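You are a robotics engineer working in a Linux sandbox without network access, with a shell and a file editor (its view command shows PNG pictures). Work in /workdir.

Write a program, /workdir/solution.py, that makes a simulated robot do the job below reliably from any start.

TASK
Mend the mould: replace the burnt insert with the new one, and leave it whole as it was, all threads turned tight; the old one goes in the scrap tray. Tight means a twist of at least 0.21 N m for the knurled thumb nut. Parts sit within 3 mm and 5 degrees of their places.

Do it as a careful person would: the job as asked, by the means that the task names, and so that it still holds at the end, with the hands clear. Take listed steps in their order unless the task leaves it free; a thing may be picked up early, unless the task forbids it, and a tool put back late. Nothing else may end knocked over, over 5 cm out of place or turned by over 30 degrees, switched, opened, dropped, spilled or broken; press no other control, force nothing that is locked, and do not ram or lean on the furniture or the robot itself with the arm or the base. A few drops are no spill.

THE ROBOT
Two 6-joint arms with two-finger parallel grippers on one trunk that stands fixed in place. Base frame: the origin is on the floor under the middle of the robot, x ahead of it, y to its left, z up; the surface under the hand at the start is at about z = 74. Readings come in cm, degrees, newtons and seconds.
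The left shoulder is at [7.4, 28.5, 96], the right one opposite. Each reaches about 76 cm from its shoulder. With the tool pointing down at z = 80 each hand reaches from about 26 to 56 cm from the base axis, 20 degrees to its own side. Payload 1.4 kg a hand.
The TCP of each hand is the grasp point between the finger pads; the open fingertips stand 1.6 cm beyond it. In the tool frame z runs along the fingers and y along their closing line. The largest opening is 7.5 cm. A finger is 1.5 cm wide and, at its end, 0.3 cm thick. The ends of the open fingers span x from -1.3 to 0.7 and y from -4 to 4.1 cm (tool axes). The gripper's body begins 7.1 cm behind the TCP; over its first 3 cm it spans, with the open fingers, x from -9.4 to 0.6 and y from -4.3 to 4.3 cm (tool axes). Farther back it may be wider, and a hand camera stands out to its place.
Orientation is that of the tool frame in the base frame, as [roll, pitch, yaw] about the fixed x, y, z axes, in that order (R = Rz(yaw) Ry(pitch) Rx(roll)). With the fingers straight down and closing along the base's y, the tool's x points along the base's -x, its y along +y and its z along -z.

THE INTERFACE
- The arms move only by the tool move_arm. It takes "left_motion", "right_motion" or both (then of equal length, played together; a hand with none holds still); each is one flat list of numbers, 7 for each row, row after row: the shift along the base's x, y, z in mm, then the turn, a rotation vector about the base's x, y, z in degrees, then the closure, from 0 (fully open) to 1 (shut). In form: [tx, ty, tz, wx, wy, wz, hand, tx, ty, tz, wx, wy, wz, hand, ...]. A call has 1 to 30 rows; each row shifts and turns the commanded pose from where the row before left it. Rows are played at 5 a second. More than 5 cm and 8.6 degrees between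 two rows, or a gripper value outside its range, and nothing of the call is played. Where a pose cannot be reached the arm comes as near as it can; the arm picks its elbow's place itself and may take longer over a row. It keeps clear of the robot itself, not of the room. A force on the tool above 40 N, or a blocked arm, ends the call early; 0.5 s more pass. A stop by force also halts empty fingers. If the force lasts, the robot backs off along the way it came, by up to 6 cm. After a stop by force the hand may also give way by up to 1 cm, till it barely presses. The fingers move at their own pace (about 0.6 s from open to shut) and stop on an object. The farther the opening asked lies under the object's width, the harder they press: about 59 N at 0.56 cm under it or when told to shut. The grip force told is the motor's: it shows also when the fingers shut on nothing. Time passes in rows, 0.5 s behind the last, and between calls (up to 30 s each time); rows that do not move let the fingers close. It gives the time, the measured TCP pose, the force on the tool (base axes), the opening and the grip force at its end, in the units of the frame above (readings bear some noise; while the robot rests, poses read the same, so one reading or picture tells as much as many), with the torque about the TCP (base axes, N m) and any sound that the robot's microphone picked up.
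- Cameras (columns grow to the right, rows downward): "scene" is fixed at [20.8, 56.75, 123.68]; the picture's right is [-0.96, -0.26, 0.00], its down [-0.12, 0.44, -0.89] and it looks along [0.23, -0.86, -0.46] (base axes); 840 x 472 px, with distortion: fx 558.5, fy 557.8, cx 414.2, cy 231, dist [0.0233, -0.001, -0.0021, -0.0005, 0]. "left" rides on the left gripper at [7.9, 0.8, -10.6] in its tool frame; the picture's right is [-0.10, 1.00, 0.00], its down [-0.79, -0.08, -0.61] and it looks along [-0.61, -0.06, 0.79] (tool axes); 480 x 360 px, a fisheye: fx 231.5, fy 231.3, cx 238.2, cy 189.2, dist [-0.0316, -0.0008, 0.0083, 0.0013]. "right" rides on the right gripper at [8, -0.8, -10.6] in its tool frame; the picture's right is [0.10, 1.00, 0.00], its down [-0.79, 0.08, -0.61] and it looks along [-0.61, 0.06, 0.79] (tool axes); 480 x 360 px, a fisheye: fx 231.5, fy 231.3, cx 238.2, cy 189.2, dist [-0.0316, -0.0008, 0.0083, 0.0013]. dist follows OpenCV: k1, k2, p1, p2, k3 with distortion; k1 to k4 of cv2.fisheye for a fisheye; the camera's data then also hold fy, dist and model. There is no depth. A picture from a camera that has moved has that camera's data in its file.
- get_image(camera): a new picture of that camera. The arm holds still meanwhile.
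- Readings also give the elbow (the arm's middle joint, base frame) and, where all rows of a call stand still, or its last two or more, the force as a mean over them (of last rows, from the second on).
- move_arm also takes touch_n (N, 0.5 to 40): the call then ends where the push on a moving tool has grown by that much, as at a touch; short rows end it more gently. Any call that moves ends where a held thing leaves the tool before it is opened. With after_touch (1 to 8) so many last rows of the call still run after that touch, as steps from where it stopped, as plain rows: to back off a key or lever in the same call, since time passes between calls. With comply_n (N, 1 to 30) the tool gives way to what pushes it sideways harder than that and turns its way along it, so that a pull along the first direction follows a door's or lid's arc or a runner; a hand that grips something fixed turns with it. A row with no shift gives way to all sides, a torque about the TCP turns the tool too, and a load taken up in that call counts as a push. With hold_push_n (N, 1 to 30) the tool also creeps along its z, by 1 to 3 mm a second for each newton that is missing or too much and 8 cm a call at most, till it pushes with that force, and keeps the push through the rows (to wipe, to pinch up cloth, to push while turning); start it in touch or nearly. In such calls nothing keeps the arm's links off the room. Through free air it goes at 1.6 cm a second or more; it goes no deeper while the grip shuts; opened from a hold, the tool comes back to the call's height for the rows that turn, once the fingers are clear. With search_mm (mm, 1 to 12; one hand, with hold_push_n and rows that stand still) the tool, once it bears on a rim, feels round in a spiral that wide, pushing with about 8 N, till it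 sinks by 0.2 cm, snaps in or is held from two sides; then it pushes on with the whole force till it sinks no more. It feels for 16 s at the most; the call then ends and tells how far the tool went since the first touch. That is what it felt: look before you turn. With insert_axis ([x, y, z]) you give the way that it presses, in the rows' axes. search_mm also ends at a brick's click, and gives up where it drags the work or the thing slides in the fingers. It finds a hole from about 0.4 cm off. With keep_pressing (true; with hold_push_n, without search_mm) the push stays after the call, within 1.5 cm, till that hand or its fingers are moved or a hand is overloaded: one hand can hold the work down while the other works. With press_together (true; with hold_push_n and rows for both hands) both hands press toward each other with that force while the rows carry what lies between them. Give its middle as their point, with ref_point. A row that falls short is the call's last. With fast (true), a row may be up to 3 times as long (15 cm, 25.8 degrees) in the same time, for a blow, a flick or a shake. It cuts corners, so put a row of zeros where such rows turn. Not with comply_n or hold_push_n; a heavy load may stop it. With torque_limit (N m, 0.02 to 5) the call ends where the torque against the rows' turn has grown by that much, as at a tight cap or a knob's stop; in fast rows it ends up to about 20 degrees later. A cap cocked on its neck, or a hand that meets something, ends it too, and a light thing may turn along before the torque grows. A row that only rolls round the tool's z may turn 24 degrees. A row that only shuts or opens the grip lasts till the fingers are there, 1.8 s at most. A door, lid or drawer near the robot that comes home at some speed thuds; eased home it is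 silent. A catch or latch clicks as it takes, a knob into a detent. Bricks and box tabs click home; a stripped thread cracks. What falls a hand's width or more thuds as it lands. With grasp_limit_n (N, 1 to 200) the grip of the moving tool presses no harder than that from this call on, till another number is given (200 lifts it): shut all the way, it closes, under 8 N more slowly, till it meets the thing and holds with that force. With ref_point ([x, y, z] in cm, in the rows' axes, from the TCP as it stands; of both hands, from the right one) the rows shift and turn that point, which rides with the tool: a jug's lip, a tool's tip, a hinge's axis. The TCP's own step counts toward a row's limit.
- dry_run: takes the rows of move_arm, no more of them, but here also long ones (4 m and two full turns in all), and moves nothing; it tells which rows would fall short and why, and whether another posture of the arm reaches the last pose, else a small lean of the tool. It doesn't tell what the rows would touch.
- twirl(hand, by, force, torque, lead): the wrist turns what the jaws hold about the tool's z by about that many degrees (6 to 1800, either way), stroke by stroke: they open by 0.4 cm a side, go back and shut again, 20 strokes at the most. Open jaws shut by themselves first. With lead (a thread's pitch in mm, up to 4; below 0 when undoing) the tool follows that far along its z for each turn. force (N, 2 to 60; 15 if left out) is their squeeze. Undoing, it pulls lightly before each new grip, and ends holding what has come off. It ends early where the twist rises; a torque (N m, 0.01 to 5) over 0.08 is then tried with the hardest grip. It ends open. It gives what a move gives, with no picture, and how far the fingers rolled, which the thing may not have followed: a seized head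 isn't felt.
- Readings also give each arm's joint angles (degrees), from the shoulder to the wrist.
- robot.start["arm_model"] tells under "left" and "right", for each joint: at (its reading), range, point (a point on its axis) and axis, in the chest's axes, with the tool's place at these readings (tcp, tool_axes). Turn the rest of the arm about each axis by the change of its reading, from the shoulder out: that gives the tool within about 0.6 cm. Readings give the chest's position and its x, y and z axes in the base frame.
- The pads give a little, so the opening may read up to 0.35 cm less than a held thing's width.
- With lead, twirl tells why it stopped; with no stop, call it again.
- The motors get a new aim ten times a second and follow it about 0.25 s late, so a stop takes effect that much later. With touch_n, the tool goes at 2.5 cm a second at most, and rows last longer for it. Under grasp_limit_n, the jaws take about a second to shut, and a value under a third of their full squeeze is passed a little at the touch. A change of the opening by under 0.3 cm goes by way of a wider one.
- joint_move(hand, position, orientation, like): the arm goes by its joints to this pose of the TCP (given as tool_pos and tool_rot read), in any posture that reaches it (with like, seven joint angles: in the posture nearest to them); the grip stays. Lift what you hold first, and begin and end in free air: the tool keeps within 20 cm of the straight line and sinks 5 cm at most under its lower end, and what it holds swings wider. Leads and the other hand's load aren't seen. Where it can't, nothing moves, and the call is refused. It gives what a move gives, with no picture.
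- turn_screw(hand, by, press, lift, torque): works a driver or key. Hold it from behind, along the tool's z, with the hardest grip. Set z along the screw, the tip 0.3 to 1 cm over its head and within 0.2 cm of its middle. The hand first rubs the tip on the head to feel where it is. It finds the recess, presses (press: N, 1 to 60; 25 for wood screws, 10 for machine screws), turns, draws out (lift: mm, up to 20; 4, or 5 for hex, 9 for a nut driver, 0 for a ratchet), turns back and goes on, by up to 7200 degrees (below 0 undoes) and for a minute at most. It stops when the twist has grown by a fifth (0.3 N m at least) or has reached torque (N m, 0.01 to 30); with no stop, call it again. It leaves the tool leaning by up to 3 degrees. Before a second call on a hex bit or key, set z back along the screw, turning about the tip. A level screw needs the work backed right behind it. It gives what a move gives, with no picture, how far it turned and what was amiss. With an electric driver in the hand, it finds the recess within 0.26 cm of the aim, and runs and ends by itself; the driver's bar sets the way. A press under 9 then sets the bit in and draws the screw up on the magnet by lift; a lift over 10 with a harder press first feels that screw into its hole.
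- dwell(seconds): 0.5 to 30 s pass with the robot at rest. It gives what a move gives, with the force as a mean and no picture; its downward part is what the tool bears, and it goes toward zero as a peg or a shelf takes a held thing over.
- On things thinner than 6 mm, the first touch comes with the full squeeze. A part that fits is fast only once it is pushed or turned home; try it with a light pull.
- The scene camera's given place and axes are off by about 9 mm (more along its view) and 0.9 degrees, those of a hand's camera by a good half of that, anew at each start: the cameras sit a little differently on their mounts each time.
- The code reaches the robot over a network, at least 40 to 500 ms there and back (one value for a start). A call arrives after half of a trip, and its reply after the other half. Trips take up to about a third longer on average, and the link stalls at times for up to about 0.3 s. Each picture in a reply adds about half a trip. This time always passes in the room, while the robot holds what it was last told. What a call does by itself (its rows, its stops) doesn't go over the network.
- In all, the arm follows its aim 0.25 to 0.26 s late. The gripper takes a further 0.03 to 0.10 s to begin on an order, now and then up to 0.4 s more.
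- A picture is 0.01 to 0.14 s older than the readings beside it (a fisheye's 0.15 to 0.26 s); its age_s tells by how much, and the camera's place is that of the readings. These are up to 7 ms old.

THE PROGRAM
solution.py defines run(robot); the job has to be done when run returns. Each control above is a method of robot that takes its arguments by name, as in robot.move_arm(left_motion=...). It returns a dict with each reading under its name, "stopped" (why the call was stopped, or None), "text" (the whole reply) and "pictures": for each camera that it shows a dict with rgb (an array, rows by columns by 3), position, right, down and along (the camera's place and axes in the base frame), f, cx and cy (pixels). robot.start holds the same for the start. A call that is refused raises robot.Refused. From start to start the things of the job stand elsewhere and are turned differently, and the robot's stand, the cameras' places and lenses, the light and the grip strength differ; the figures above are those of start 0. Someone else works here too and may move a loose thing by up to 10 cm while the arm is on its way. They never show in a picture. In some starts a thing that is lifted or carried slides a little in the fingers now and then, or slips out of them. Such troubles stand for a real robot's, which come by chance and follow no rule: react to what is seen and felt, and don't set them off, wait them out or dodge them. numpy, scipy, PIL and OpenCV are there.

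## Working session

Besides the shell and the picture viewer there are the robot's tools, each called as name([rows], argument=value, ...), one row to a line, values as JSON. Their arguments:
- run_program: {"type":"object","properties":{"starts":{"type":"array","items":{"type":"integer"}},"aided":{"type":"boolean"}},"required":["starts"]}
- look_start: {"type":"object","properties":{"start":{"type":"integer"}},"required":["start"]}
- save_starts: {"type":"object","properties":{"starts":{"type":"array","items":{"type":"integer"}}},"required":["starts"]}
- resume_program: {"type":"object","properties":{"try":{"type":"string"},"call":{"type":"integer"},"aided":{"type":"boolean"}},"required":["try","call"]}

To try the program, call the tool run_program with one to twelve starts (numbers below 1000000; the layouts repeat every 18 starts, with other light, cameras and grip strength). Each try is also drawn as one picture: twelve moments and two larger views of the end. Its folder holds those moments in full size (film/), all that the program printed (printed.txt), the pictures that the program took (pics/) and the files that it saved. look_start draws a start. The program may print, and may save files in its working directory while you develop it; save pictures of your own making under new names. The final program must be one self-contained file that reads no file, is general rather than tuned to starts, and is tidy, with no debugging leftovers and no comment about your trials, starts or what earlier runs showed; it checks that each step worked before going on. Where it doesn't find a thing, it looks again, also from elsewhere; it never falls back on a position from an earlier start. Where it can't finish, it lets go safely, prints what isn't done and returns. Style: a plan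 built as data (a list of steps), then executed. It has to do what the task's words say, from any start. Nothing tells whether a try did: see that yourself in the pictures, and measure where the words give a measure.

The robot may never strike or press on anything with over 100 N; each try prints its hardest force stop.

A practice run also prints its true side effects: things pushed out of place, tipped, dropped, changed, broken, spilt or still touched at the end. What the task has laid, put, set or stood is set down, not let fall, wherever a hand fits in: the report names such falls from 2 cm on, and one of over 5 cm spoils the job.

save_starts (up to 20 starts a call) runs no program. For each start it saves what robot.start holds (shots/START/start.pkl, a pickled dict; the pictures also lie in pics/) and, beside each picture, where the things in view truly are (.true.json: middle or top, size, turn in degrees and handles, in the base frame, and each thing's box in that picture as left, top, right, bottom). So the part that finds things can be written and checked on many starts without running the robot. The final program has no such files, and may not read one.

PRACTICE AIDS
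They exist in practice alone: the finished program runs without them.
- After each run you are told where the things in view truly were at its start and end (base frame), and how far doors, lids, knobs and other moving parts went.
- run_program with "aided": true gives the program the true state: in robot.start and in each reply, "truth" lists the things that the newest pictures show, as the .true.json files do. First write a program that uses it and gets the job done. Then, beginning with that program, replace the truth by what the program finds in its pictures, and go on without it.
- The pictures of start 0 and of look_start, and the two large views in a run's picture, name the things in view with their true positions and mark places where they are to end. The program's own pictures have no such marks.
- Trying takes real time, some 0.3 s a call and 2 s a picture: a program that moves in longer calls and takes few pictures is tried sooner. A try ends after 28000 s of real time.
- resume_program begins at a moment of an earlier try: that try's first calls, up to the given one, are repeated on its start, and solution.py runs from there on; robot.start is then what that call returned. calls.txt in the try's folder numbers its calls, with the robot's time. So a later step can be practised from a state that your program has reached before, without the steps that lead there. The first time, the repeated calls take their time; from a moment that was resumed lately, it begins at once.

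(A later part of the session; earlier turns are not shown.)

```bash
cd /workdir/dev && cat src/50_scene.py
```

```text
# ---------------------------------------------------------------- what is known of the bench

# How freely a fit may shift and turn a thing that is supposed to lie in some way.
ON_TABLE, NEAR_TABLE = (1, 1, 0.08, 0.3, 0.3, 8), (1, 1, 0.3, 0.8, 0.8, 8)
IN_PLACE, LYING = (0.06, 0.06, 0.5, 1.5, 1.5, 1.5), (1, 1, 0.15, 2, 2, 10)
ASKEW, WEDGED = (1, 1, 1, 10, 10, 10), (1, 1, 0.4, 10, 10, 10)
HANDICAPS = {LYING: 0.03, ASKEW: 0.03, WEDGED: 0.1}  # a freer fit finds more by chance
DULL = ("steel", "soot")
FAIR, PLAIN = 0.7, 0.85  # the grades of a find that counts, and of one that leaves no doubt


class Thing:
    """A part. pose is where it is believed to be, and grade, from 0 to 1, how well that is vouched
    for. home is its place in the mould's axes, and fitted tells that it sits in or on that.
    upset tells that it may lie any way up."""

    def __init__(self, name, shape, colour, home=None):
        self.name, self.shape, self.colour, self.home = name, shape, colour, home
        self.pose, self.grade, self.fitted, self.upset = None, 0.0, False, False

    @property
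    def found(self):
        return self.grade > 0

    def note(self, frame, fitted=False, grade=1.0):
        self.pose, self.fitted, self.grade = frame, fitted, grade

    def doubt(self):
        self.note(self.pose, grade=0.0)

    def lose(self):
        self.doubt()
        self.upset = True

    def pieces(self):
        return apply(self.pose, self.shape.pieces)


class Heights:
    """A height map of the bench, for keeping the hand and its load clear of things."""

    CELL, CORNER, SIZE = 0.25, np.array([5.0, -80.0]), (360, 580)
    FLOOR = np.dstack([*(np.indices(SIZE) * CELL + CORNER[:, None, None]), np.full(SIZE, TABLE_Z)])

    def __init__(self, things, unseen, margin, least=0.0):
        """Where no table was seen, something may stand that is the taller the wider it is."""
        depth = cv2.distanceTransform(unseen.astype(np.uint8), cv2.DIST_L2, 3) * self.CELL
        tops = TABLE_Z + np.maximum(np.minimum(3.5 + 1.8 * depth, 27) * unseen, least).astype(np.float32)
        pieces = [piece for thing in things for piece in thing.pieces()]
        drawn = np.zeros(self.SIZE, np.float32)
        for piece in sorted(pieces, key=lambda piece: piece[:, 2].max()):
            cv2.fillConvexPoly(drawn, self.outline(piece), max(piece[:, 2].max(), TABLE_Z + 0.3))
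        disc = cv2.getStructuringElement(cv2.MORPH_ELLIPSE, (2 * round(margin / self.CELL) + 1,) * 2)
        self.tops = cv2.dilate(np.maximum(tops, drawn), disc)

    @classmethod
    def cells(cls, points):
        cells = np.clip(np.round((points[..., :2] - cls.CORNER) / cls.CELL), 0, np.array(cls.SIZE) - 1).astype(int)
        return cells[..., 0], cells[..., 1]

    @classmethod
    def outline(cls, points):
        return cv2.convexHull(np.stack(cls.cells(points)[::-1], -1).astype(np.int32))

    def headroom(self, points):
        return (points[..., 2] - self.tops[self.cells(points)]).min(-1)

    def elbowroom(self, points):
        """The least level distance from points to anything that stands on the table."""
        bare = (self.tops < TABLE_Z + 0.2).astype(np.uint8)
        return cv2.distanceTransform(bare, cv2.DIST_L2, 3)[self.cells(points)].min(-1) * self.CELL


class Scene:
    """The things of the job, the part of the table that was seen to be bare, and the part that
    other things took up at first."""

    def __init__(self):
        self.mould, self.stand = Thing("mould", MOULD, "steel"), Thing("robot's stand", STAND, None)
        self.stand.pose = shift(z=TABLE_Z)
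        self.bar = Thing("clamp bar", BAR, "blue", shift(z=BAR_Z))
        self.nuts = [Thing(f"{name} nut", NUT, "brass", shift(0, end * STUD_Y, NUT_Z))
                     for name, end in (("right", -1), ("left", 1))]
        self.inserts = [Thing("insert", INSERT, "steel", pocket) for pocket in POCKETS]
        self.burnt, self.spare = Thing("burnt insert", BURNT, "soot"), Thing("new insert", INSERT, "steel")
        self.tray = Thing("scrap tray", TRAY, "red")
        self.bare, self.foreign = np.zeros(Heights.SIZE, bool), np.zeros(Heights.SIZE, bool)

    def everything(self):
        return [self.mould, self.bar, *self.nuts, *self.inserts, self.burnt, self.spare, self.tray]

    def things(self, but=()):
        return [thing for thing in self.everything() if thing.found and thing not in but]

    def named(self, name):
        return next(thing for thing in self.everything() if thing.name == name)

    def home(self, thing):
        return self.mould.pose @ thing.home

    def put_home(self, thing, rise=0.0):
        thing.note(self.home(thing) @ shift(z=rise), True)

    def at_home(self, thing):
        points = thing.shape.points
        return thing.fitted and (apply(thing.pose, points) - apply(self.home(thing), points))[:, 2].max() < 0.45

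    def ground(self, thing):
        """The height of the table, or of the tray's floor, under a thing."""
        if thing is not self.tray and self.tray.found:
            return TABLE_Z + 0.4 * (np.abs(apply(inverse(self.tray.pose), thing.pose[:3, 3])[:2]).max() < 6)
        return TABLE_Z

    def stands(self, thing):
        """Whether a thing stands upright on the table or in the tray."""
        return lean(thing.pose) < 4 and thing.pose[2, 3] < self.ground(thing) + 0.7

    def near_mould(self, place, reach=4.5):
        return (np.abs(apply(inverse(self.mould.pose), place)[:2]) - reach < (7.4, 15.2)).all()

    def heights(self, but, margin, least=0.0):
        things = [thing for thing in self.everything() if thing.pose is not None and thing not in but]
        return Heights([self.stand, *things], ~self.bare, margin, least)

    def set_mould(self, frame):
        self.mould.note(frame)
        for thing in (self.bar, *self.nuts, *self.inserts):
            self.put_home(thing)

    def mould_edges(self, view):
        """The visible edges of the mould and all that is fitted to it, in the mould's axes."""
        parts = [thing for thing in self.things() if thing.fitted or thing is self.mould]
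        return np.vstack([moved(inverse(self.mould.pose) @ part.pose,
                                part.shape.visible(part.pose, view.eye[:3, 3], self.things([part]))) for part in parts])

    def find_mould(self, view):
        """The mould as this view shows it, found by its blue bar, or None."""
        best = Fit(None)
        for at in self.patches(view, view.colours["blue"], BAR_Z + 1.5, 15, 400):
            points = view.on_level(at, TABLE_Z + BAR_Z + 1.5)
            self.set_mould(shift(*points[:, :2].mean(0), TABLE_Z) @ spin(direction(points) - 90))
            edges, (x, y, z, yaw) = self.mould_edges(view), grid(span(2, 0.5), span(9, 0.5), span(2, 1), span(4, 2)).T
            for _, start in best_poses(view, edges[::3], self.mould.pose @ shift(x, y, z) @ spin(yaw), 2.0, 6):
                fit = fit_edges([(view, lambda _: edges)], start, start, [3] * 3 + [5] * 3, (7, 5, 4, 3, 2, 1.5))
                best = max(best, fit, key=lambda fit: fit.merit)
        for thing in self.things():
            thing.note(None, grade=0.0)
        return best if best.share > 0.7 and best.count > 120 else None

    def sight_mould(self, view):
        """The known mould as this view shows it, or None."""
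        edges, frame, best = self.mould_edges(view), self.mould.pose, Fit(None)
        for swing, step in ((1.5, 0.5), (7.5, 0.75)):
            steps = grid([0], [0], span(swing / 6, 1), span(swing, step), span(swing, step), span(swing * 0.7, 2))
            poses = view.eye @ nudged(np.eye(4), steps) @ inverse(view.eye) @ frame
            for _, start in best_poses(view, edges[::2], poses, 1.5, 2 if swing < 2 else 4):
                fit = fit_edges([(view, lambda _: edges)], start, frame, [2] * 3 + [4] * 3)
                best = max(best, fit, key=lambda fit: fit.merit)
            if best.share > 0.72:
                break
        return best if best.share > 0.62 and best.count > 70 else None

    def spot_burnt(self, view):
        """Tell the burnt insert from the sound ones by its dark top. False if that is not clear."""
        tops = [view.pixels(apply(insert.pose, grid(span(1.3, 0.26) - 0.5, span(1.3, 0.26), [4])))
                for insert in self.inserts]
        light = np.array([np.median(view.lookup(view.rgb, at)[view.shows(at)].mean(1))
                          if view.shows(at).mean() > 0.5 else np.nan for at in tops])
        if np.isfinite(light).sum() < 3 or np.nanmin(light) > 0.5 * np.sort(light)[1]:
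            return False
        self.burnt.home = self.spare.home = self.inserts.pop(np.nanargmin(light)).home
        self.put_home(self.burnt)
        return True

    def covered(self, view, but=(), margin=2):
        return view.cover([piece for thing in self.things(but) for piece in thing.pieces()], margin)

    def map_table(self, view, held):
        """Note where this view shows that nothing unknown stands."""
        known = (view.colours["table"] | self.covered(view, [held], 4)) & view.free
        if held:
            known &= ~view.cover(held.pieces(), 3)
        steep = norm(Heights.FLOOR[..., :2] - view.eye[:2, 3]) < 1.5 * (view.eye[2, 3] - TABLE_Z)
        self.bare |= widened(view.lookup(known, view.pixels(Heights.FLOOR)) & steep, -2)

    @staticmethod
    def footprint(thing, frame, margin):
        outline = Heights.outline(apply(frame, thing.shape.points))
        return widened(cv2.fillConvexPoly(np.zeros(Heights.SIZE, np.uint8), outline, 1), margin)

    def shun(self, thing, frame):
        """Note that the table is not bare where the thing would stand at frame."""
        self.bare &= ~self.footprint(thing, frame, 4)

    def vacant(self, view, thing, frame):
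        """Whether the table looks bare where the thing would stand at frame."""
        at = view.pixels(Heights.FLOOR[self.footprint(thing, frame, 2)])
        seen = view.shows(at) & ~view.lookup(self.covered(view, margin=5), at)
        return (seen & ~view.lookup(view.colours["table"], at)).sum() * Heights.CELL ** 2 < 5

    @staticmethod
    def patches(view, mask, height, least, most):
        """The pixels of each patch of a mask that covers least to most cm2 at a height over the bench."""
        count, labels = cv2.connectedComponents((widened(widened(mask, -1), 2) & view.free).astype(np.uint8))
        found = []
        for label in np.flatnonzero(np.bincount(labels.ravel())[1:] > 25) + 1:
            at = np.argwhere(labels == label)[:, ::-1]
            points = view.on_level(at, TABLE_Z + height)
            area = cv2.contourArea(cv2.convexHull(points[:, :2].astype(np.float32)))
            x, y = points[:, :2].mean(0)
            if least < area < most and 17 < x < 75 and abs(y) < 70:
                found.append(at)
        return found

    def colour_share(self, view, thing, frame):
        """The share of the thing's colour in its outline at frame, or None if that is mostly hidden."""
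        points = apply(frame, thing.shape.filling)
        at = view.pixels(points)
        shown = view.shows(at) & ~hidden(points, view.eye[:3, 3], self.things([thing]))
        return view.lookup(view.colours[thing.colour], at[shown]).mean() if shown.mean() > 0.2 else None

    def likeness(self, view, thing, frame, taken):
        """How well a thing at frame fills a patch of its colour, from 0 to 1. taken are the pixels
        that other things account for."""
        outline = view.cover(apply(frame, thing.shape.pieces))
        round_about = widened(outline, 6) & ~widened(outline, 2) & view.free & ~taken
        alike = ~(view.colours["table"] | view.colours["red"]) if thing.colour in DULL else view.colours[thing.colour]
        spill = (alike & round_about).sum() / (round_about.sum() + 30)
        return (self.colour_share(view, thing, frame) or 0) * (1 - spill)

    @staticmethod
    def likely_poses(view, thing, frames, reach, keep):
        """The best supported poses within a level reach (across and along) of any of the frames."""
        slides, ranked = np.c_[grid(*[span(far, far / 5) for far in np.broadcast_to(reach, 2)]), np.zeros(121)], []
        for frame in frames:
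            edges = thing.shape.visible(frame, view.eye[:3, 3])
            poses = shift(*apply(spin(heading(frame)), slides).T) @ frame
            for support, start in best_poses(view, edges[::1 + len(edges) // 70], poses, 1.5, 1):
                at = view.pixels(apply(start, thing.shape.filling))
                inside = view.lookup(view.colours[thing.colour] | ~view.free, at).mean()
                ranked.append((support * inside, start))
        return [start for _, start in sorted(ranked, key=lambda entry: -entry[0])[:keep]]

    def best_fit(self, view, thing, starts, sigma, taken):
        """The best fit of a thing from several starts, with its grade from 0 to 1."""
        others, best = self.things([thing]), (0.0, None)
        for start in starts:
            edges = thing.shape.visible(start, view.eye[:3, 3], others)
            fit = fit_edges([(view, lambda _: edges)], start, start, sigma)
            if fit.share * fit.count / (fit.count + 3) > max(best[0] ** 2, 0.4):
                grade = np.sqrt(fit.share * fit.count / (fit.count + 3) * self.likeness(view, thing, fit.pose, taken))
                best = max(best, (grade, fit.pose), key=lambda entry: entry[0])
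        return best

    def rises(self, view, thing):
        """The likeliest poses of a part in or on its place in the mould."""
        home = self.home(thing)
        edges = thing.shape.visible(home, view.eye[:3, 3], self.things([thing]))
        poses = shift(z=np.arange(-0.2, 2.2, 0.05)) @ home
        return [home] + [frame for _, frame in best_poses(view, edges, poses, 1.2, 3)]

    def wedgings(self, thing):
        """Poses of an insert that lies any way up in or over its pocket."""
        frames = TUMBLES @ shift(*-thing.shape.middle)
        points = apply(frames, thing.shape.edges[:, :3])
        floor = np.where((np.abs(points[..., :2]) < (2.4, 1.7)).all(-1), 0, BLOCK_Z - SEAT_Z)
        return self.home(thing) @ shift(z=(floor - points[..., 2]).max(1)) @ frames

    def guesses(self, view, thing, taken, thorough):
        """Ways a thing may lie, in rounds with the likeliest first. Each guess is some poses to
        start from and their leeway."""
        shape, level = thing.shape, ON_TABLE if view.sure else NEAR_TABLE
        if thorough and thing.pose is not None:
            yaws = spin(np.zeros(1) if shape is NUT else span(8, 4))
            if self.stands(thing):
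                frames = shift(*thing.pose[:2, 3], self.ground(thing)) @ spin(heading(thing.pose)) @ yaws
                yield [(self.likely_poses(view, thing, frames, 1.2, 3), level)]
            elif thing.found and not thing.fitted:
                yield [(self.likely_poses(view, thing, thing.pose @ yaws, 1.2, 3), ASKEW)]
        vacancy = thorough and view.sure and thing.home is not None and not any(
            other.fitted and other.home is thing.home for other in self.things([thing]))
        if vacancy:
            yield [(self.rises(view, thing), IN_PLACE)]
        if vacancy and thing.upset and thing.colour in DULL and norm(gap(view.eye, self.home(thing))[:3]) < 27:
            yield [(self.likely_poses(view, thing, self.wedgings(thing), 1.2, 12), WEDGED)]
        size, reach = shape.extent[0] * shape.extent[1], 0.5 + 0.2 * shape.extent[:2]
        patches = self.patches(view, view.colours[thing.colour] & ~taken, shape.middle[2], 0.4 * size, 6 * size)
        patches = [view.on_level(at, TABLE_Z + shape.middle[2]) for at in patches]
        yield [(self.likely_poses(view, thing, self.placings(view, shape, patch), reach, 6), level)
               for patch in patches]
        if thorough and shape is not TRAY:
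            yield [(self.likely_poses(view, thing, self.placings(view, shape, patch, shape.falls), reach, 8),
                    ASKEW if self.near_mould(patch.mean(0)) else LYING) for patch in patches]

    def placings(self, view, shape, patch, falls=None):
        """Poses of a shape whose middle shows amid a patch of points: upright on the table, or else
        fallen in some ways, also on top of the mould."""
        yaws = np.arange(0, 90, 4) if shape is TRAY else np.arange(0, 360, 15)
        if shape is BAR:
            yaws = direction(patch) - 90 + np.array([-3, 0, 3])
        turns, levels = spin(yaws[:1] if shape is NUT else yaws), [0]
        if falls is not None:
            turns = np.vstack([turns, combined(spin(yaws), falls)])
            levels = (0, 2, 4, 6) if self.near_mould(patch.mean(0)) and shape in (NUT, BAR) else [0]
        frames = np.vstack([shape.grounded(turns, TABLE_Z + level) for level in levels])
        middles = apply(frames, shape.middle)
        seen = view.on_level(view.pixels(patch.mean(0, keepdims=True)), middles[:, 2])
        return shift(*(seen - middles).T) @ frames

    def accounted(self, view, thing):
        """The pixels in which another thing could be mistaken for this one."""
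        others = [other for other in self.things([thing, self.tray]) if thing.colour in DULL or other.colour == thing.colour]
        pieces = [piece for other in others for piece in other.pieces()]
        if thing.colour == "brass":
            pieces += list(apply(self.mould.pose, HOSE_NIPPLES))
        return view.cover(pieces, 2)

    def measure_rise(self, view, thing):
        """How far above its home in the mould the view shows a part, or None."""
        grade, frame = self.best_fit(view, thing, self.rises(view, thing), IN_PLACE, self.accounted(view, thing))
        return gap(self.home(thing), frame)[2] if grade > FAIR else None

    def unlikeliness(self, view, thing, frame):
        """How much speaks against a thing being at frame: it is partly out of view, sunk into the
        table, far from its last place, or where something else stood before."""
        points = apply(frame, thing.shape.filling)
        against = 0.4 * max(0.8 - view.shows(view.pixels(points)).mean(), 0) + max(TABLE_Z - 0.3 - points[:, 2].min(), 0)
        way = 0 if thing.pose is None else norm(frame[:3, 3] - thing.pose[:3, 3])
        return against + min(0.003 * way, 0.1) + 0.5 * max(self.foreign[Heights.cells(points)].mean() - 0.2, 0)

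    def locate(self, view, thing, thorough=True, least=FAIR):
        """Find a thing in a view; unless thorough, only if it stands plainly on the table.
        True if it is seen with more than the least grade."""
        taken, best = self.accounted(view, thing), (least, None, None)
        for guesses in self.guesses(view, thing, taken, thorough):
            for starts, leeway in guesses:
                grade, frame = self.best_fit(view, thing, starts, leeway, taken)
                if grade:
                    grade -= self.unlikeliness(view, thing, frame) + HANDICAPS.get(leeway, 0)
                    best = max(best, (grade, frame, leeway), key=lambda entry: entry[0])
            if best[0] > PLAIN and not thing.upset:
                break
        grade, frame, leeway = best
        if frame is None:
            return False
        if leeway in (LYING, ASKEW):
            sunk, ray = TABLE_Z - apply(frame, thing.shape.points)[:, 2].min(), view.eye[:3, 3] - frame[:3, 3]
            frame = shift(*ray * max(sunk, 0) / max(ray[2], 1)) @ frame
        if thing.shape is BAR and leeway is not IN_PLACE and not view.shows(view.pixels(apply(frame, BAR_ENDS))).all():
            # Seen only in part, the bar tells little of its place along its length.
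            along = np.inf if thing.pose is None else (inverse(frame) @ thing.pose)[1, 3]
            frame, grade = frame @ shift(y=along if abs(along) < 1.6 else 0), min(grade, PLAIN - 0.07)
        thing.note(frame, leeway is IN_PLACE, grade)
        return True

    def keep_track(self, view, held):
        """Doubt the loose things whose places look empty, and look out for those not plainly seen."""
        for thing in (self.tray, self.spare, self.bar, self.burnt, *self.nuts):
            if thing is held or thing.fitted or thing is self.burnt and thing.home is None:
                continue
            if thing.found and view.sure and norm(thing.pose[:3, 3] - view.eye[:3, 3]) < 35:
                share = self.colour_share(view, thing, thing.pose)
                if share is not None and share < 0.1:
                    thing.doubt()
            if thing.grade < PLAIN and not thing.upset:
                self.locate(view, thing, False, max(thing.grade, FAIR + 0.05))

    @staticmethod
    def measure_hold(view, arm):
        """See how the load lies between the fingers, where it can only slide down and swing about
        the pinch. True if seen."""
        shape, eye, pinch = arm.load.shape, view.eye, arm.tool @ inverse(PINCH)
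        frame = shift(*pinch[:3, 3]) @ spin(heading(pinch))
        lying = inverse(frame) @ arm.tool @ arm.grasp
        view.eye = inverse(frame) @ arm.tool @ arm.mount
        sights = [(view, lambda change: moved(lying, shape.visible(change @ lying, view.eye[:3, 3])))]
        drop, swing = grid(np.arange(-0.3, 1.25, 0.1), span(15, 1.5)).T
        still = np.eye(4)
        starts = best_poses(view, sights[0][1](still), shift(z=-drop) @ turn(1, swing), 1.2, 2)
        free = max((fit_edges(sights, start, still, (0.08, 0.15, 0.5, 1.0, 6, 1.0), (3, 2, 1.5))
                    for start in [still] + [start for _, start in starts]), key=lambda fit: fit.merit)
        firm = fit_edges(sights, still, still, (0.06, 0.15, 0.06, 1.0, 0.3, 1.0), (2, 1.5))
        view.eye = eye
        if max(free.share, firm.share) < 0.55:
            return False
        _, _, rise, _, swing, _ = gap(still, free.pose)
        slid = free.merit > firm.merit + 2 and (rise < 0.1 or arm.slid) and (abs(rise) > 0.2 or abs(swing) > 3.5)
        arm.hold = inverse(arm.tool) @ frame @ (free if slid else firm).pose @ lying
        if slid:
            arm.grasp = arm.hold
        return True
```

```bash
cd /workdir/dev && cat src/60_moves.py
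```

```text
# ---------------------------------------------------------------- handling

Leg = namedtuple("Leg", "cost arm source grip goal")
NO_LEG = Leg(np.inf, None, None, None, None)
HOVER, SQUEEZE, PRESS = 3.2, 0.8, 0.75


def aloft(tool, height):
    """The shift that draws a tool up between whatever lies beside its open fingers."""
    up = np.array([0, 0, 1]) - tool[2, 1] * tool[:3, 1]
    return shift(*np.multiply.outer(up / norm(up), height))


class Worker:
    """Looks at the bench, and moves things on it with either arm."""

    def __init__(self, robot):
        self.link = Link(robot)
        self.arms = [Arm(self.link, side) for side in ("right", "left")]
        self.scene = Scene()

    # ---- moving the arms

    def travel(self, arm, goal):
        """Go to a pose on a way that keeps the hand and its load above everything."""
        start = arm.tool
        yaws = [arm.chain.bearing(frame) + arm.chain.roll(frame) for frame in (start, goal)]
        first, last = (spin(-yaw)[:3, :3] @ frame[:3, :3] for yaw, frame in zip(yaws, (start, goal)))
        tilting, way = rotvec(last @ first.T), goal[:3, 3] - start[:3, 3]
        count = int(max(norm(way), (abs(yaws[1] - yaws[0]) + norm(tilting)) / 2.5, 1))
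        steps = np.arange(count + 1)
        share = steps[:, None] / count
        path = shift(*(start[:3, 3] + share * way).T) @ spin(yaws[0] + share[:, 0] * (yaws[1] - yaws[0]))
        path = path @ pose(axes=rot(share * tilting) @ first)
        if self.scene.bare.any():
            room = self.scene.heights([arm.load], 1.5, 1.5 if arm.load else 3.5).headroom(apply(path, arm.outline))
            needed = np.minimum(path[:, 2, 3] - room + 1.6, TABLE_Z + 22)
            ramps = needed - 0.8 * np.maximum(np.abs(steps[:, None] - steps) - 2, 0)
            path[:, 2, 3] = np.maximum(path[:, 2, 3], ramps.max(1))
        arm.move(arm.aims([*path[:-1:2 if arm.load else 3], path[-1], goal]), 2.6 if arm.load else 4.0)

    def rest(self, arm):
        if norm(gap(arm.tool, arm.resting)[:3]) > 4:
            self.travel(arm, arm.resting)

    def make_way(self, arm):
        for other in self.arms:
            if other is not arm:
                self.rest(other)

    # ---- looking

    def look(self, arm, touching=False):
        """Take a picture and learn from it: the arm's true pose, the table, loose things, and how
        its load is held unless that is touching something."""
        scene, view = self.scene, arm.view()
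        if arm.load:
            view.hold_seen = not touching and scene.measure_hold(view, arm)
            arm.load.pose = arm.tool @ arm.hold
        fit = scene.sight_mould(view) if scene.mould.found else scene.find_mould(view)
        view.sure = fit is not None
        if fit:
            if not scene.mould.found:
                levelling = pose(axes=(spin(heading(fit.pose)) @ inverse(fit.pose))[:3, :3])
                x, y, _ = arm.tool[:3, 3] + apply(levelling, fit.pose[:3, 3] - arm.tool[:3, 3])
                scene.set_mould(shift(x, y, TABLE_Z) @ spin(heading(fit.pose)))
            tool = scene.mould.pose @ inverse(fit.pose) @ arm.tool
            lever = np.eye(6)
            lever[:3, 3:] = np.cross(np.eye(3), tool[:3, 3] - scene.mould.pose[:3, 3]).T * RAD
            arm.misreading.learn(arm.joints, gap(arm.reading, tool), 4 * lever @ fit.spread @ lever.T)
            view.eye = arm.tool @ arm.mount
            if arm.load:
                arm.load.pose = arm.tool @ arm.hold
            if scene.burnt.home is None:
                scene.spot_burnt(view)
        if arm.misreading.seen:
            scene.keep_track(view, arm.load)
            scene.map_table(view, arm.load)
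        return view

    def look_from(self, arm, goal):
        self.make_way(arm)
        if arm.opening < FULL_OPENING:
            arm.move([FULL_OPENING])
        self.travel(arm, goal)
        return self.look(arm)

    def outlooks(self):
        """Poses from which the hands see the whole bench."""
        spots = ((44, 12, 20, 8), (34, 8, 15, -5), (28, 30, 0, -12), (42, 44, 0, 0), (52, 28, 0, 15))
        return [(arm, shift(x, y * arm.outward, TABLE_Z + 22) @ hand_down(-yaw * arm.outward, tilt))
                for arm in self.arms for x, y, yaw, tilt in spots]

    def viewpoint(self, thing, back, height, aside):
        """A hand and its pose for looking at a thing from nearby, or None."""
        place, options = shift(*thing.pose[:2, 3], TABLE_Z + height), []
        for arm, tilt in itertools.product(self.arms, (12, 25)):
            goal = place @ spin(arm.chain.bearing(place) + aside) @ shift(-back) @ hand_down(0, tilt)
            room = self.scene.heights([], 1.0).headroom(apply(goal, hand_points(FULL_OPENING)))
            goal = shift(z=max(2.0 - room, 0)) @ goal
            cost = arm.strain(goal[None])[0] + 0.4 * (tilt + norm(gap(arm.tool, goal)[:3]))
            if cost < np.inf and room > -8:
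                options.append((cost, arm, goal))
        return min(options, key=lambda option: option[0])[1:] if options else None

    def inspect(self, thing):
        """Look at where a thing is believed to be from some sides, till it is seen well enough."""
        if thing.grade < PLAIN:
            thing.doubt()
        for count, spot in enumerate(((4, 13, 0), (1, 15, 50), (1, 15, -50), (10, 17, 0))):
            if thing.pose is None or thing.grade >= PLAIN - 0.03 * count:
                return
            viewpoint = self.viewpoint(thing, *spot)
            if viewpoint:
                view = self.look_from(*viewpoint)
                if thing.grade < PLAIN:
                    self.scene.locate(view, thing, least=max(thing.grade, FAIR))

    def find(self, thing):
        """Make sure where a thing is: look round its last place, then all over the bench."""
        self.inspect(thing)
        for arm, goal in self.outlooks():
            if thing.grade < FAIR + 0.08 * thing.upset:
                frame, fitted, grade = thing.pose, thing.fitted, thing.grade
                view = self.look_from(arm, goal)
                if thing.grade > grade or self.scene.locate(view, thing, least=max(grade, FAIR)):
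                    self.inspect(thing)
                if thing.grade <= grade:
                    thing.note(frame, fitted, grade)
        if not thing.found:
            raise Trouble(f"the {thing.name} is nowhere to be seen")
        thing.grade = max(thing.grade, PLAIN)

    # ---- choosing hands, grips and places

    def effort(self, arm, thing, frames, grips):
        """How awkward each grip is with the thing at each frame; infinite where it cannot be done."""
        tools = combined(frames, grips)
        effort, free = np.full(len(tools), np.inf), np.flatnonzero(lean(tools) > 125)
        points, heights = hand_points(thing.shape.opening(grips[0])), self.scene.heights([thing], 0.25)
        free = free[heights.headroom(apply(tools[free], points)) > 0.1]
        if len(free):
            strain = np.maximum(arm.strain(tools[free]), 0.6 * arm.strain(shift(z=HOVER + 1) @ tools[free]))
            tilt, roll = np.degrees(np.arcsin(tools[free, 2, :2])).T
            effort[free] = strain + 0.15 * np.abs(tilt + 8) + 0.2 * np.abs(roll)
        return effort.reshape(-1, len(grips))

    def parking(self, thing, near, turns, count=40):
        """Bare places on the table for a thing in some turns, with the cost of each: roomy and near
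        is best, and nuts keep out of the bar's way."""
        places = shift(*grid(np.arange(26, 60, 2), np.arange(-50, 41, 2)).T)
        frames = combined(places, thing.shape.grounded(turns))
        room = self.scene.heights([thing], 0).elbowroom(apply(frames, thing.shape.points))
        cost = 0.25 * norm(frames[:, :2, 3] - near[:2, 3]) + 2.5 * np.maximum(4.5 - room, 0)
        if thing.shape is NUT:
            cost += 8 * (np.abs(apply(inverse(self.scene.mould.pose), frames[:, :3, 3])[:, 1]) < 20)
        order = [i for i in np.argsort(cost) if room[i] > 1.2][:count * len(turns)]
        return frames[order], cost[order]

    def best_leg(self, thing, arms, grips, goals, costs):
        """The easiest way for one of the arms to take a thing to one of the goals with one grip."""
        best, sources = NO_LEG, thing.pose @ thing.shape.alike
        for arm in arms if len(goals) else ():
            taking = self.effort(arm, thing, sources, grips) + 0.02 * np.abs(heading(thing.shape.alike))[:, None]
            usable = np.flatnonzero(np.isfinite(taking).any(0))
            if len(usable):
                total = taking.min(0)[usable] + self.effort(arm, thing, goals, grips[usable]) + np.c_[costs]
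                goal, grip = np.unravel_index(total.argmin(), total.shape)
                if total[goal, grip] < best.cost:
                    source = sources[taking[:, usable[grip]].argmin()]
                    best = Leg(total[goal, grip], arm, source, grips[usable[grip]], goals[goal])
        return best

    def route(self, thing, goals, costs, arms, grips):
        """The next leg that takes a thing to one of the goals, and whether it gets there: it may
        end on the table instead, where another hand or grip can go on."""
        direct, relay = self.best_leg(thing, arms, grips, goals, costs), NO_LEG
        if direct.cost > 22:
            stops, effort = self.parking(thing, (thing.pose + goals[0]) / 2, spin(np.arange(0, 360, 30)), 60)
            onward = [self.effort(arm, thing, stops, grips) + self.effort(arm, thing, goals, grips).min(0)
                      for arm in arms]
            relay = self.best_leg(thing, self.arms, thing.shape.grips, stops, effort + np.min(onward, (0, 2)) + 10)
        if min(direct.cost, relay.cost) == np.inf:
            thing.doubt()
            raise Trouble(f"no hand can move the {thing.name} from where it is")
        return (direct, True) if direct.cost <= relay.cost else (relay, False)

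    def righting(self, thing):
        """The leg that takes a thing to the table, as near to upright as one grip can get it. If it
        lies too near something for any proper grip, it is pinched anyhow and moved into the open."""
        shape, yaws = thing.shape, spin(heading(thing.pose) + np.arange(0, 360, 20))
        proper = [[shape.grips]] * bool(lean(thing.pose) < 4) + [shape.odd_grips]
        as_it_lies = pose(axes=(spin(-heading(thing.pose)) @ thing.pose)[None, :3, :3])
        for stage, stacks in [*itertools.product(shape.stages, proper), (as_it_lies, shape.pinches(thing.pose))]:
            frames, costs = self.parking(thing, thing.pose, combined(yaws, stage), 25 // len(stage))
            costs += 0.03 * norm(gap(thing.pose, frames)[:, 3:])
            legs = [self.best_leg(thing, self.arms, grips, frames, costs) for grips in stacks]
            if min(leg.cost for leg in legs) < np.inf:
                return min(legs, key=lambda leg: leg.cost)
        thing.doubt()
        raise Trouble(f"no hand can take the {thing.name} from where it lies")

    # ---- taking

    def approach(self, arm, thing, grip):
        """Bring the open fingers round a thing, looking at it from just above first."""
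        self.make_way(arm)
        arm.move([thing.shape.opening(grip)])
        planned, up = thing.pose, aloft(thing.pose @ grip, np.linspace(HOVER, 0, 9))
        self.travel(arm, up[0] @ planned @ grip)
        for attempt in range(5):
            if attempt:
                arm.settle(up[0] @ thing.pose @ grip)
            view = self.look(arm)
            if not thing.fitted:
                self.check_place(view, thing, planned)
            miss = gap(arm.tool, up[0] @ thing.pose @ grip)
            allowed = 1 if thing.fitted or self.scene.stands(thing) else 3
            if attempt and norm(miss[:2]) < 0.18 * allowed and norm(miss[3:]) < allowed:
                break
        down = arm.aims(up @ thing.pose @ grip)
        arm.move([*down, *arm.circling(down[-1], 0.25, 8)], 0.6)
        if norm(gap(arm.tool, thing.pose @ grip)[:3]) > 0.6:
            thing.lose()
            raise Trouble(f"the fingers met something on the way down to the {thing.name}")

    def check_place(self, view, thing, planned):
        """See that a loose thing is still about at the planned pose, and note its exact one."""
        if not self.scene.locate(view, thing):
            thing.doubt()
            raise Trouble(f"the {thing.name} is not where it was")
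        alike = thing.pose @ (spin(np.arange(360)) if thing.shape is NUT else thing.shape.alike)
        changes = gap(planned, alike)
        nearest = norm(changes[:, 3:]).argmin()
        thing.pose = alike[nearest]
        if norm(changes[nearest, :3]) > 2.5 or norm(changes[nearest, 3:]) > 15:
            thing.upset = lean(thing.pose) > 4
            raise Trouble(f"the {thing.name} lies otherwise than it was seen before")

    @staticmethod
    def clasp(arm, thing, grip, squeeze=SQUEEZE):
        least, most = thing.shape.widths_in(grip)
        arm.move([least - squeeze])
        if not least - 0.38 < arm.width < most + 0.28:
            thing.lose()
            raise Trouble(f"the fingers did not close on the {thing.name}")

    @staticmethod
    def draw_up(arm, aims):
        """Play aims that raise the load. False, and back down, if it stays where it is."""
        start, level = arm.aim, arm.reading[2, 3]
        arm.move(aims, 0.8)
        if arm.reading[2, 3] - level > 0.4 * min(arm.aim[2, 3] - start[2, 3], HOVER):
            return True
        arm.move([start], 0.8)
        return False

    def lift(self, arm, thing, grip, height):
        """Take the clasped thing straight up. False if it stays where it is."""
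        arm.carry(thing, grip)
        up = arm.aims(shift(z=np.linspace(0, height, 7)) @ thing.pose @ grip)
        if not self.draw_up(arm, [*arm.circling(up, 0.15, 6), *arm.circling(up[-1], 0.2, 4)]):
            arm.carry(None)
            return False
        thing.note(arm.tool @ arm.hold)
        self.look(arm)
        return True

    def take(self, thing, leg):
        arm, on_mould = leg.arm, self.scene.near_mould(apply(thing.pose, thing.shape.middle), 0)
        thing.pose = leg.source
        try:
            self.approach(arm, thing, leg.grip)
            self.clasp(arm, thing, leg.grip)
            if not self.lift(arm, thing, leg.grip, 3.6 if on_mould else 2.8):
                thing.lose()
                raise Trouble(f"the {thing.name} does not come up")
        except Trouble:
            arm.shunned.append(leg.source @ leg.grip)
            raise
        if on_mould:
            self.skirt(arm, arm.tool)

    def skirt(self, arm, tool):
        """Carry an insert to the mould's side, level with a pose of the hand over its pocket, so that
        it does not pass over the other inserts."""
        goal = shift(*-7.5 * self.scene.home(arm.load)[:3, 0]) @ tool
        if arm.load.colour in DULL and arm.strain(goal[None])[0] < 20:
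            self.travel(arm, goal)

    def stand_up(self, thing):
        """See to it that a thing stands upright on the table."""
        for _ in range(4):
            self.find(thing)
            if self.scene.stands(thing) and self.scene.ground(thing) == TABLE_Z:
                return
            leg = self.righting(thing)
            self.take(thing, leg)
            self.set_down(leg.arm, leg.goal)
        raise Trouble(f"the {thing.name} does not stay upright")

    def fetch(self, thing, goals, costs, arms, grips):
        """Get a thing into a hand that can take it to one of the goals. Gives that leg."""
        for _ in range(4):
            self.find(thing)
            if not thing.fitted:
                self.stand_up(thing)
            leg, direct = self.route(thing, goals, costs, arms, grips)
            self.take(thing, leg)
            if direct:
                return leg
            self.set_down(leg.arm, leg.goal)
        raise Trouble(f"the {thing.name} cannot be brought within reach")

    # ---- putting

    def lower(self, arm, goal, level):
        """Lower the load till it bears, which it should do level cm above its pose goal.
        Tells how high it stays."""
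        height = arm.height_over(goal)
        for _ in range(8):
            level = min(level, height) - 0.55
            aims = arm.aims(shift(z=np.linspace(height, level, 7)) @ goal @ inverse(arm.hold), 0.15)
            arm.move(arm.circling(aims, 0.2, 6), 0.8)
            height = arm.height_over(goal)
            if height > level + 0.28:
                return height
            level = max(height - 0.6, 0)
        raise Trouble(f"nothing bears the {arm.load.name}")

    def wiggle(self, arm, goal, radius):
        """Press the load on where it bears, circling, and follow it down if it sinks."""
        height = arm.height_over(goal)
        aim = arm.aims(shift(z=height) @ goal @ inverse(arm.hold), PRESS)
        arm.move(arm.circling(aim, radius, int(30 * radius), 6), 0.8)
        if 0.2 < arm.height_over(goal) < height - 0.25:
            self.lower(arm, goal, arm.height_over(goal) - 0.3)

    def open_up(self, arm, opening):
        """Stop pressing, open the fingers and draw them out."""
        arm.carry(None)
        arm.move([arm.reading, opening, arm.shifted(arm.reading, aloft(arm.tool, HOVER))], 1.0)

    def let_go(self, arm):
        """Release the load, which has then to be seen anew."""
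        arm.load.note(arm.tool @ arm.hold, grade=0.0)
        arm.load.upset = lean(arm.load.pose) > 4
        self.open_up(arm, arm.width + PLAY)

    def set_down(self, arm, goal):
        """Put the load down on the table or in the tray, by touch."""
        thing, on_table = arm.load, apply(goal, arm.load.shape.points)[:, 2].min() < TABLE_Z + 0.1
        try:
            self.travel(arm, shift(z=3.5) @ goal @ inverse(arm.hold))
            view = self.look(arm)
            if on_table and not self.scene.vacant(view, thing, goal):
                raise Trouble(f"the place for the {thing.name} is taken")
            arm.move(arm.aims(shift(z=np.array([3, 2, 1])) @ goal @ inverse(arm.hold), 0.15), 0.8)
            if self.lower(arm, goal, 0) > 1.0:
                raise Trouble(f"something is in the way under the {thing.name}")
        except Trouble:
            if arm.load:
                self.scene.shun(thing, goal)
            raise
        self.let_go(arm)
        view = self.look(arm)
        if thing.grade < PLAIN:
            self.scene.locate(view, thing)

    def hover(self, arm, goal):
        """Hold the load at a pose, checked with the camera."""
        for _ in range(4):
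            arm.settle(goal @ inverse(arm.hold))
            view = self.look(arm)
            miss = gap(arm.load.pose, goal)
            if norm(miss[:2]) < 0.13 and abs(miss[2]) < 0.25 and norm(miss[3:]) < 0.8:
                break
        if not (view.sure and view.hold_seen):
            raise Trouble(f"the {arm.load.name} cannot be seen well enough in the fingers")

    def work_in(self, arm, goal, depth):
        """Wiggle the load for as long as it gets on, each time correcting where it strays.
        True once it is less than depth above goal."""
        lowest, stalls, correction = arm.height_over(goal), 0, np.zeros(2)
        while stalls < 3:
            self.wiggle(arm, shift(*correction) @ goal, (0.45, 0.7, 0.55)[stalls])
            self.look(arm, touching=True)
            height = arm.height_over(goal)
            if height < depth:
                return True
            correction = np.clip(correction + 0.7 * gap(arm.load.pose, goal)[:2], -0.45, 0.45)
            lowest, stalls = (height, 0) if height < lowest - 0.2 else (lowest, stalls + 1)
        return False

    def snug(self, arm, goal):
        """Whether the load, wiggled and pressed down, stays put when it is drawn to each side."""
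        self.wiggle(arm, goal, 0.45)
        aim, places = arm.aim, []
        for side in ((1, 0), (-1, 0), (0, 1), (0, -1)):
            arm.move([shift(*side) @ aim], 0.5)
            places.append((arm.tool @ arm.hold)[:2, 3])
        arm.move([aim])
        return np.ptp(places, axis=0).max() < 0.62

    def seat(self, arm, goal, entry):
        """Work the load into its place, or till it is held fast; entry is how much higher it stays
        if it misses that place. Each miss corrects the aim, and later tries feel round about."""
        thing, correction, depth = arm.load, np.zeros(2), 0.1 + 0.16 * entry
        above = shift(z=entry + 1.8) @ goal @ inverse(arm.hold)
        self.skirt(arm, above)
        self.travel(arm, above)
        self.look(arm)
        for aside in [(0, 0)] * 2 + list(circle((0, 0, 0), 0.18, 4)[:, :2]):
            if thing.shape is NUT and arm.slid:
                raise Trouble(f"the {thing.name} has slid in the fingers")
            target = shift(*aside) @ goal
            self.hover(arm, shift(z=entry + 0.55) @ target)
            self.lower(arm, shift(*correction) @ target, entry)
            self.look(arm, touching=True)
            miss = gap(thing.pose, target)
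            sunk = -miss[2] < depth and norm(miss[:2]) < 0.25 + 0.1 * entry or self.work_in(arm, target, depth)
            if norm(gap(thing.pose, goal)[:2]) < 0.35 + 0.25 * entry:
                if self.snug(arm, target) or self.snug(arm, target) if thing.shape is NUT else sunk:
                    return
            correction = np.clip(correction + 0.6 * miss[:2], -0.4, 0.4)
            if not self.draw_up(arm, arm.aims(shift(z=entry + 1.8) @ target @ inverse(arm.hold))):
                return
        raise Trouble(f"the {thing.name} does not go into its place")

    def park(self, arm):
        """Stand the load on a bare place nearby."""
        thing, now = arm.load, arm.tool @ arm.hold
        for stage, count in itertools.product([*thing.shape.stages, pose(axes=now[:3, :3])[None]], (30, 300)):
            frames, costs = self.parking(thing, now, combined(spin(np.arange(0, 360, 15)), stage), count // len(stage))
            costs += self.effort(arm, thing, frames, inverse(arm.hold)[None])[:, 0] + 0.02 * norm(gap(now, frames)[:, 3:])
            if np.isfinite(costs).any():
                return self.set_down(arm, frames[costs.argmin()])
        raise Trouble(f"there is no room for the {thing.name}")

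    # ---- after a trouble

    def recover(self):
        """Get both hands free and clear, and set down what they hold."""
        for arm in self.arms:
            if arm.load and arm.load.fitted:
                arm.play(arm.aims(arm.load.pose @ inverse(arm.hold)), 0.6)
                self.let_go(arm)
            room = self.scene.heights([arm.load], 1.0).headroom(apply(arm.tool, arm.outline))
            if room < 1.5 and arm.load:
                free = self.draw_up(arm, [arm.shifted(arm.aim, shift(z=HOVER))])
                if not free and self.scene.near_mould(arm.tool[:3, 3], 0):
                    self.let_go(arm)
            elif room < 1.5:
                self.open_up(arm, arm.width + 1.0 if arm.opening < arm.width - 0.2 else arm.opening)
            arm.regain()
            if arm.load:
                self.park(arm)

    def abandon(self):
        """As a last resort, lower each load right where it is till it bears, and let go."""
        for arm in self.arms:
            if arm.load:
                height = apply(arm.tool @ arm.hold, arm.load.shape.points)[:, 2].min() - TABLE_Z
                arm.play([arm.shifted(arm.aim, shift(z=-height - 0.5))], 0.5, touch_n=10)
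                self.let_go(arm)
```

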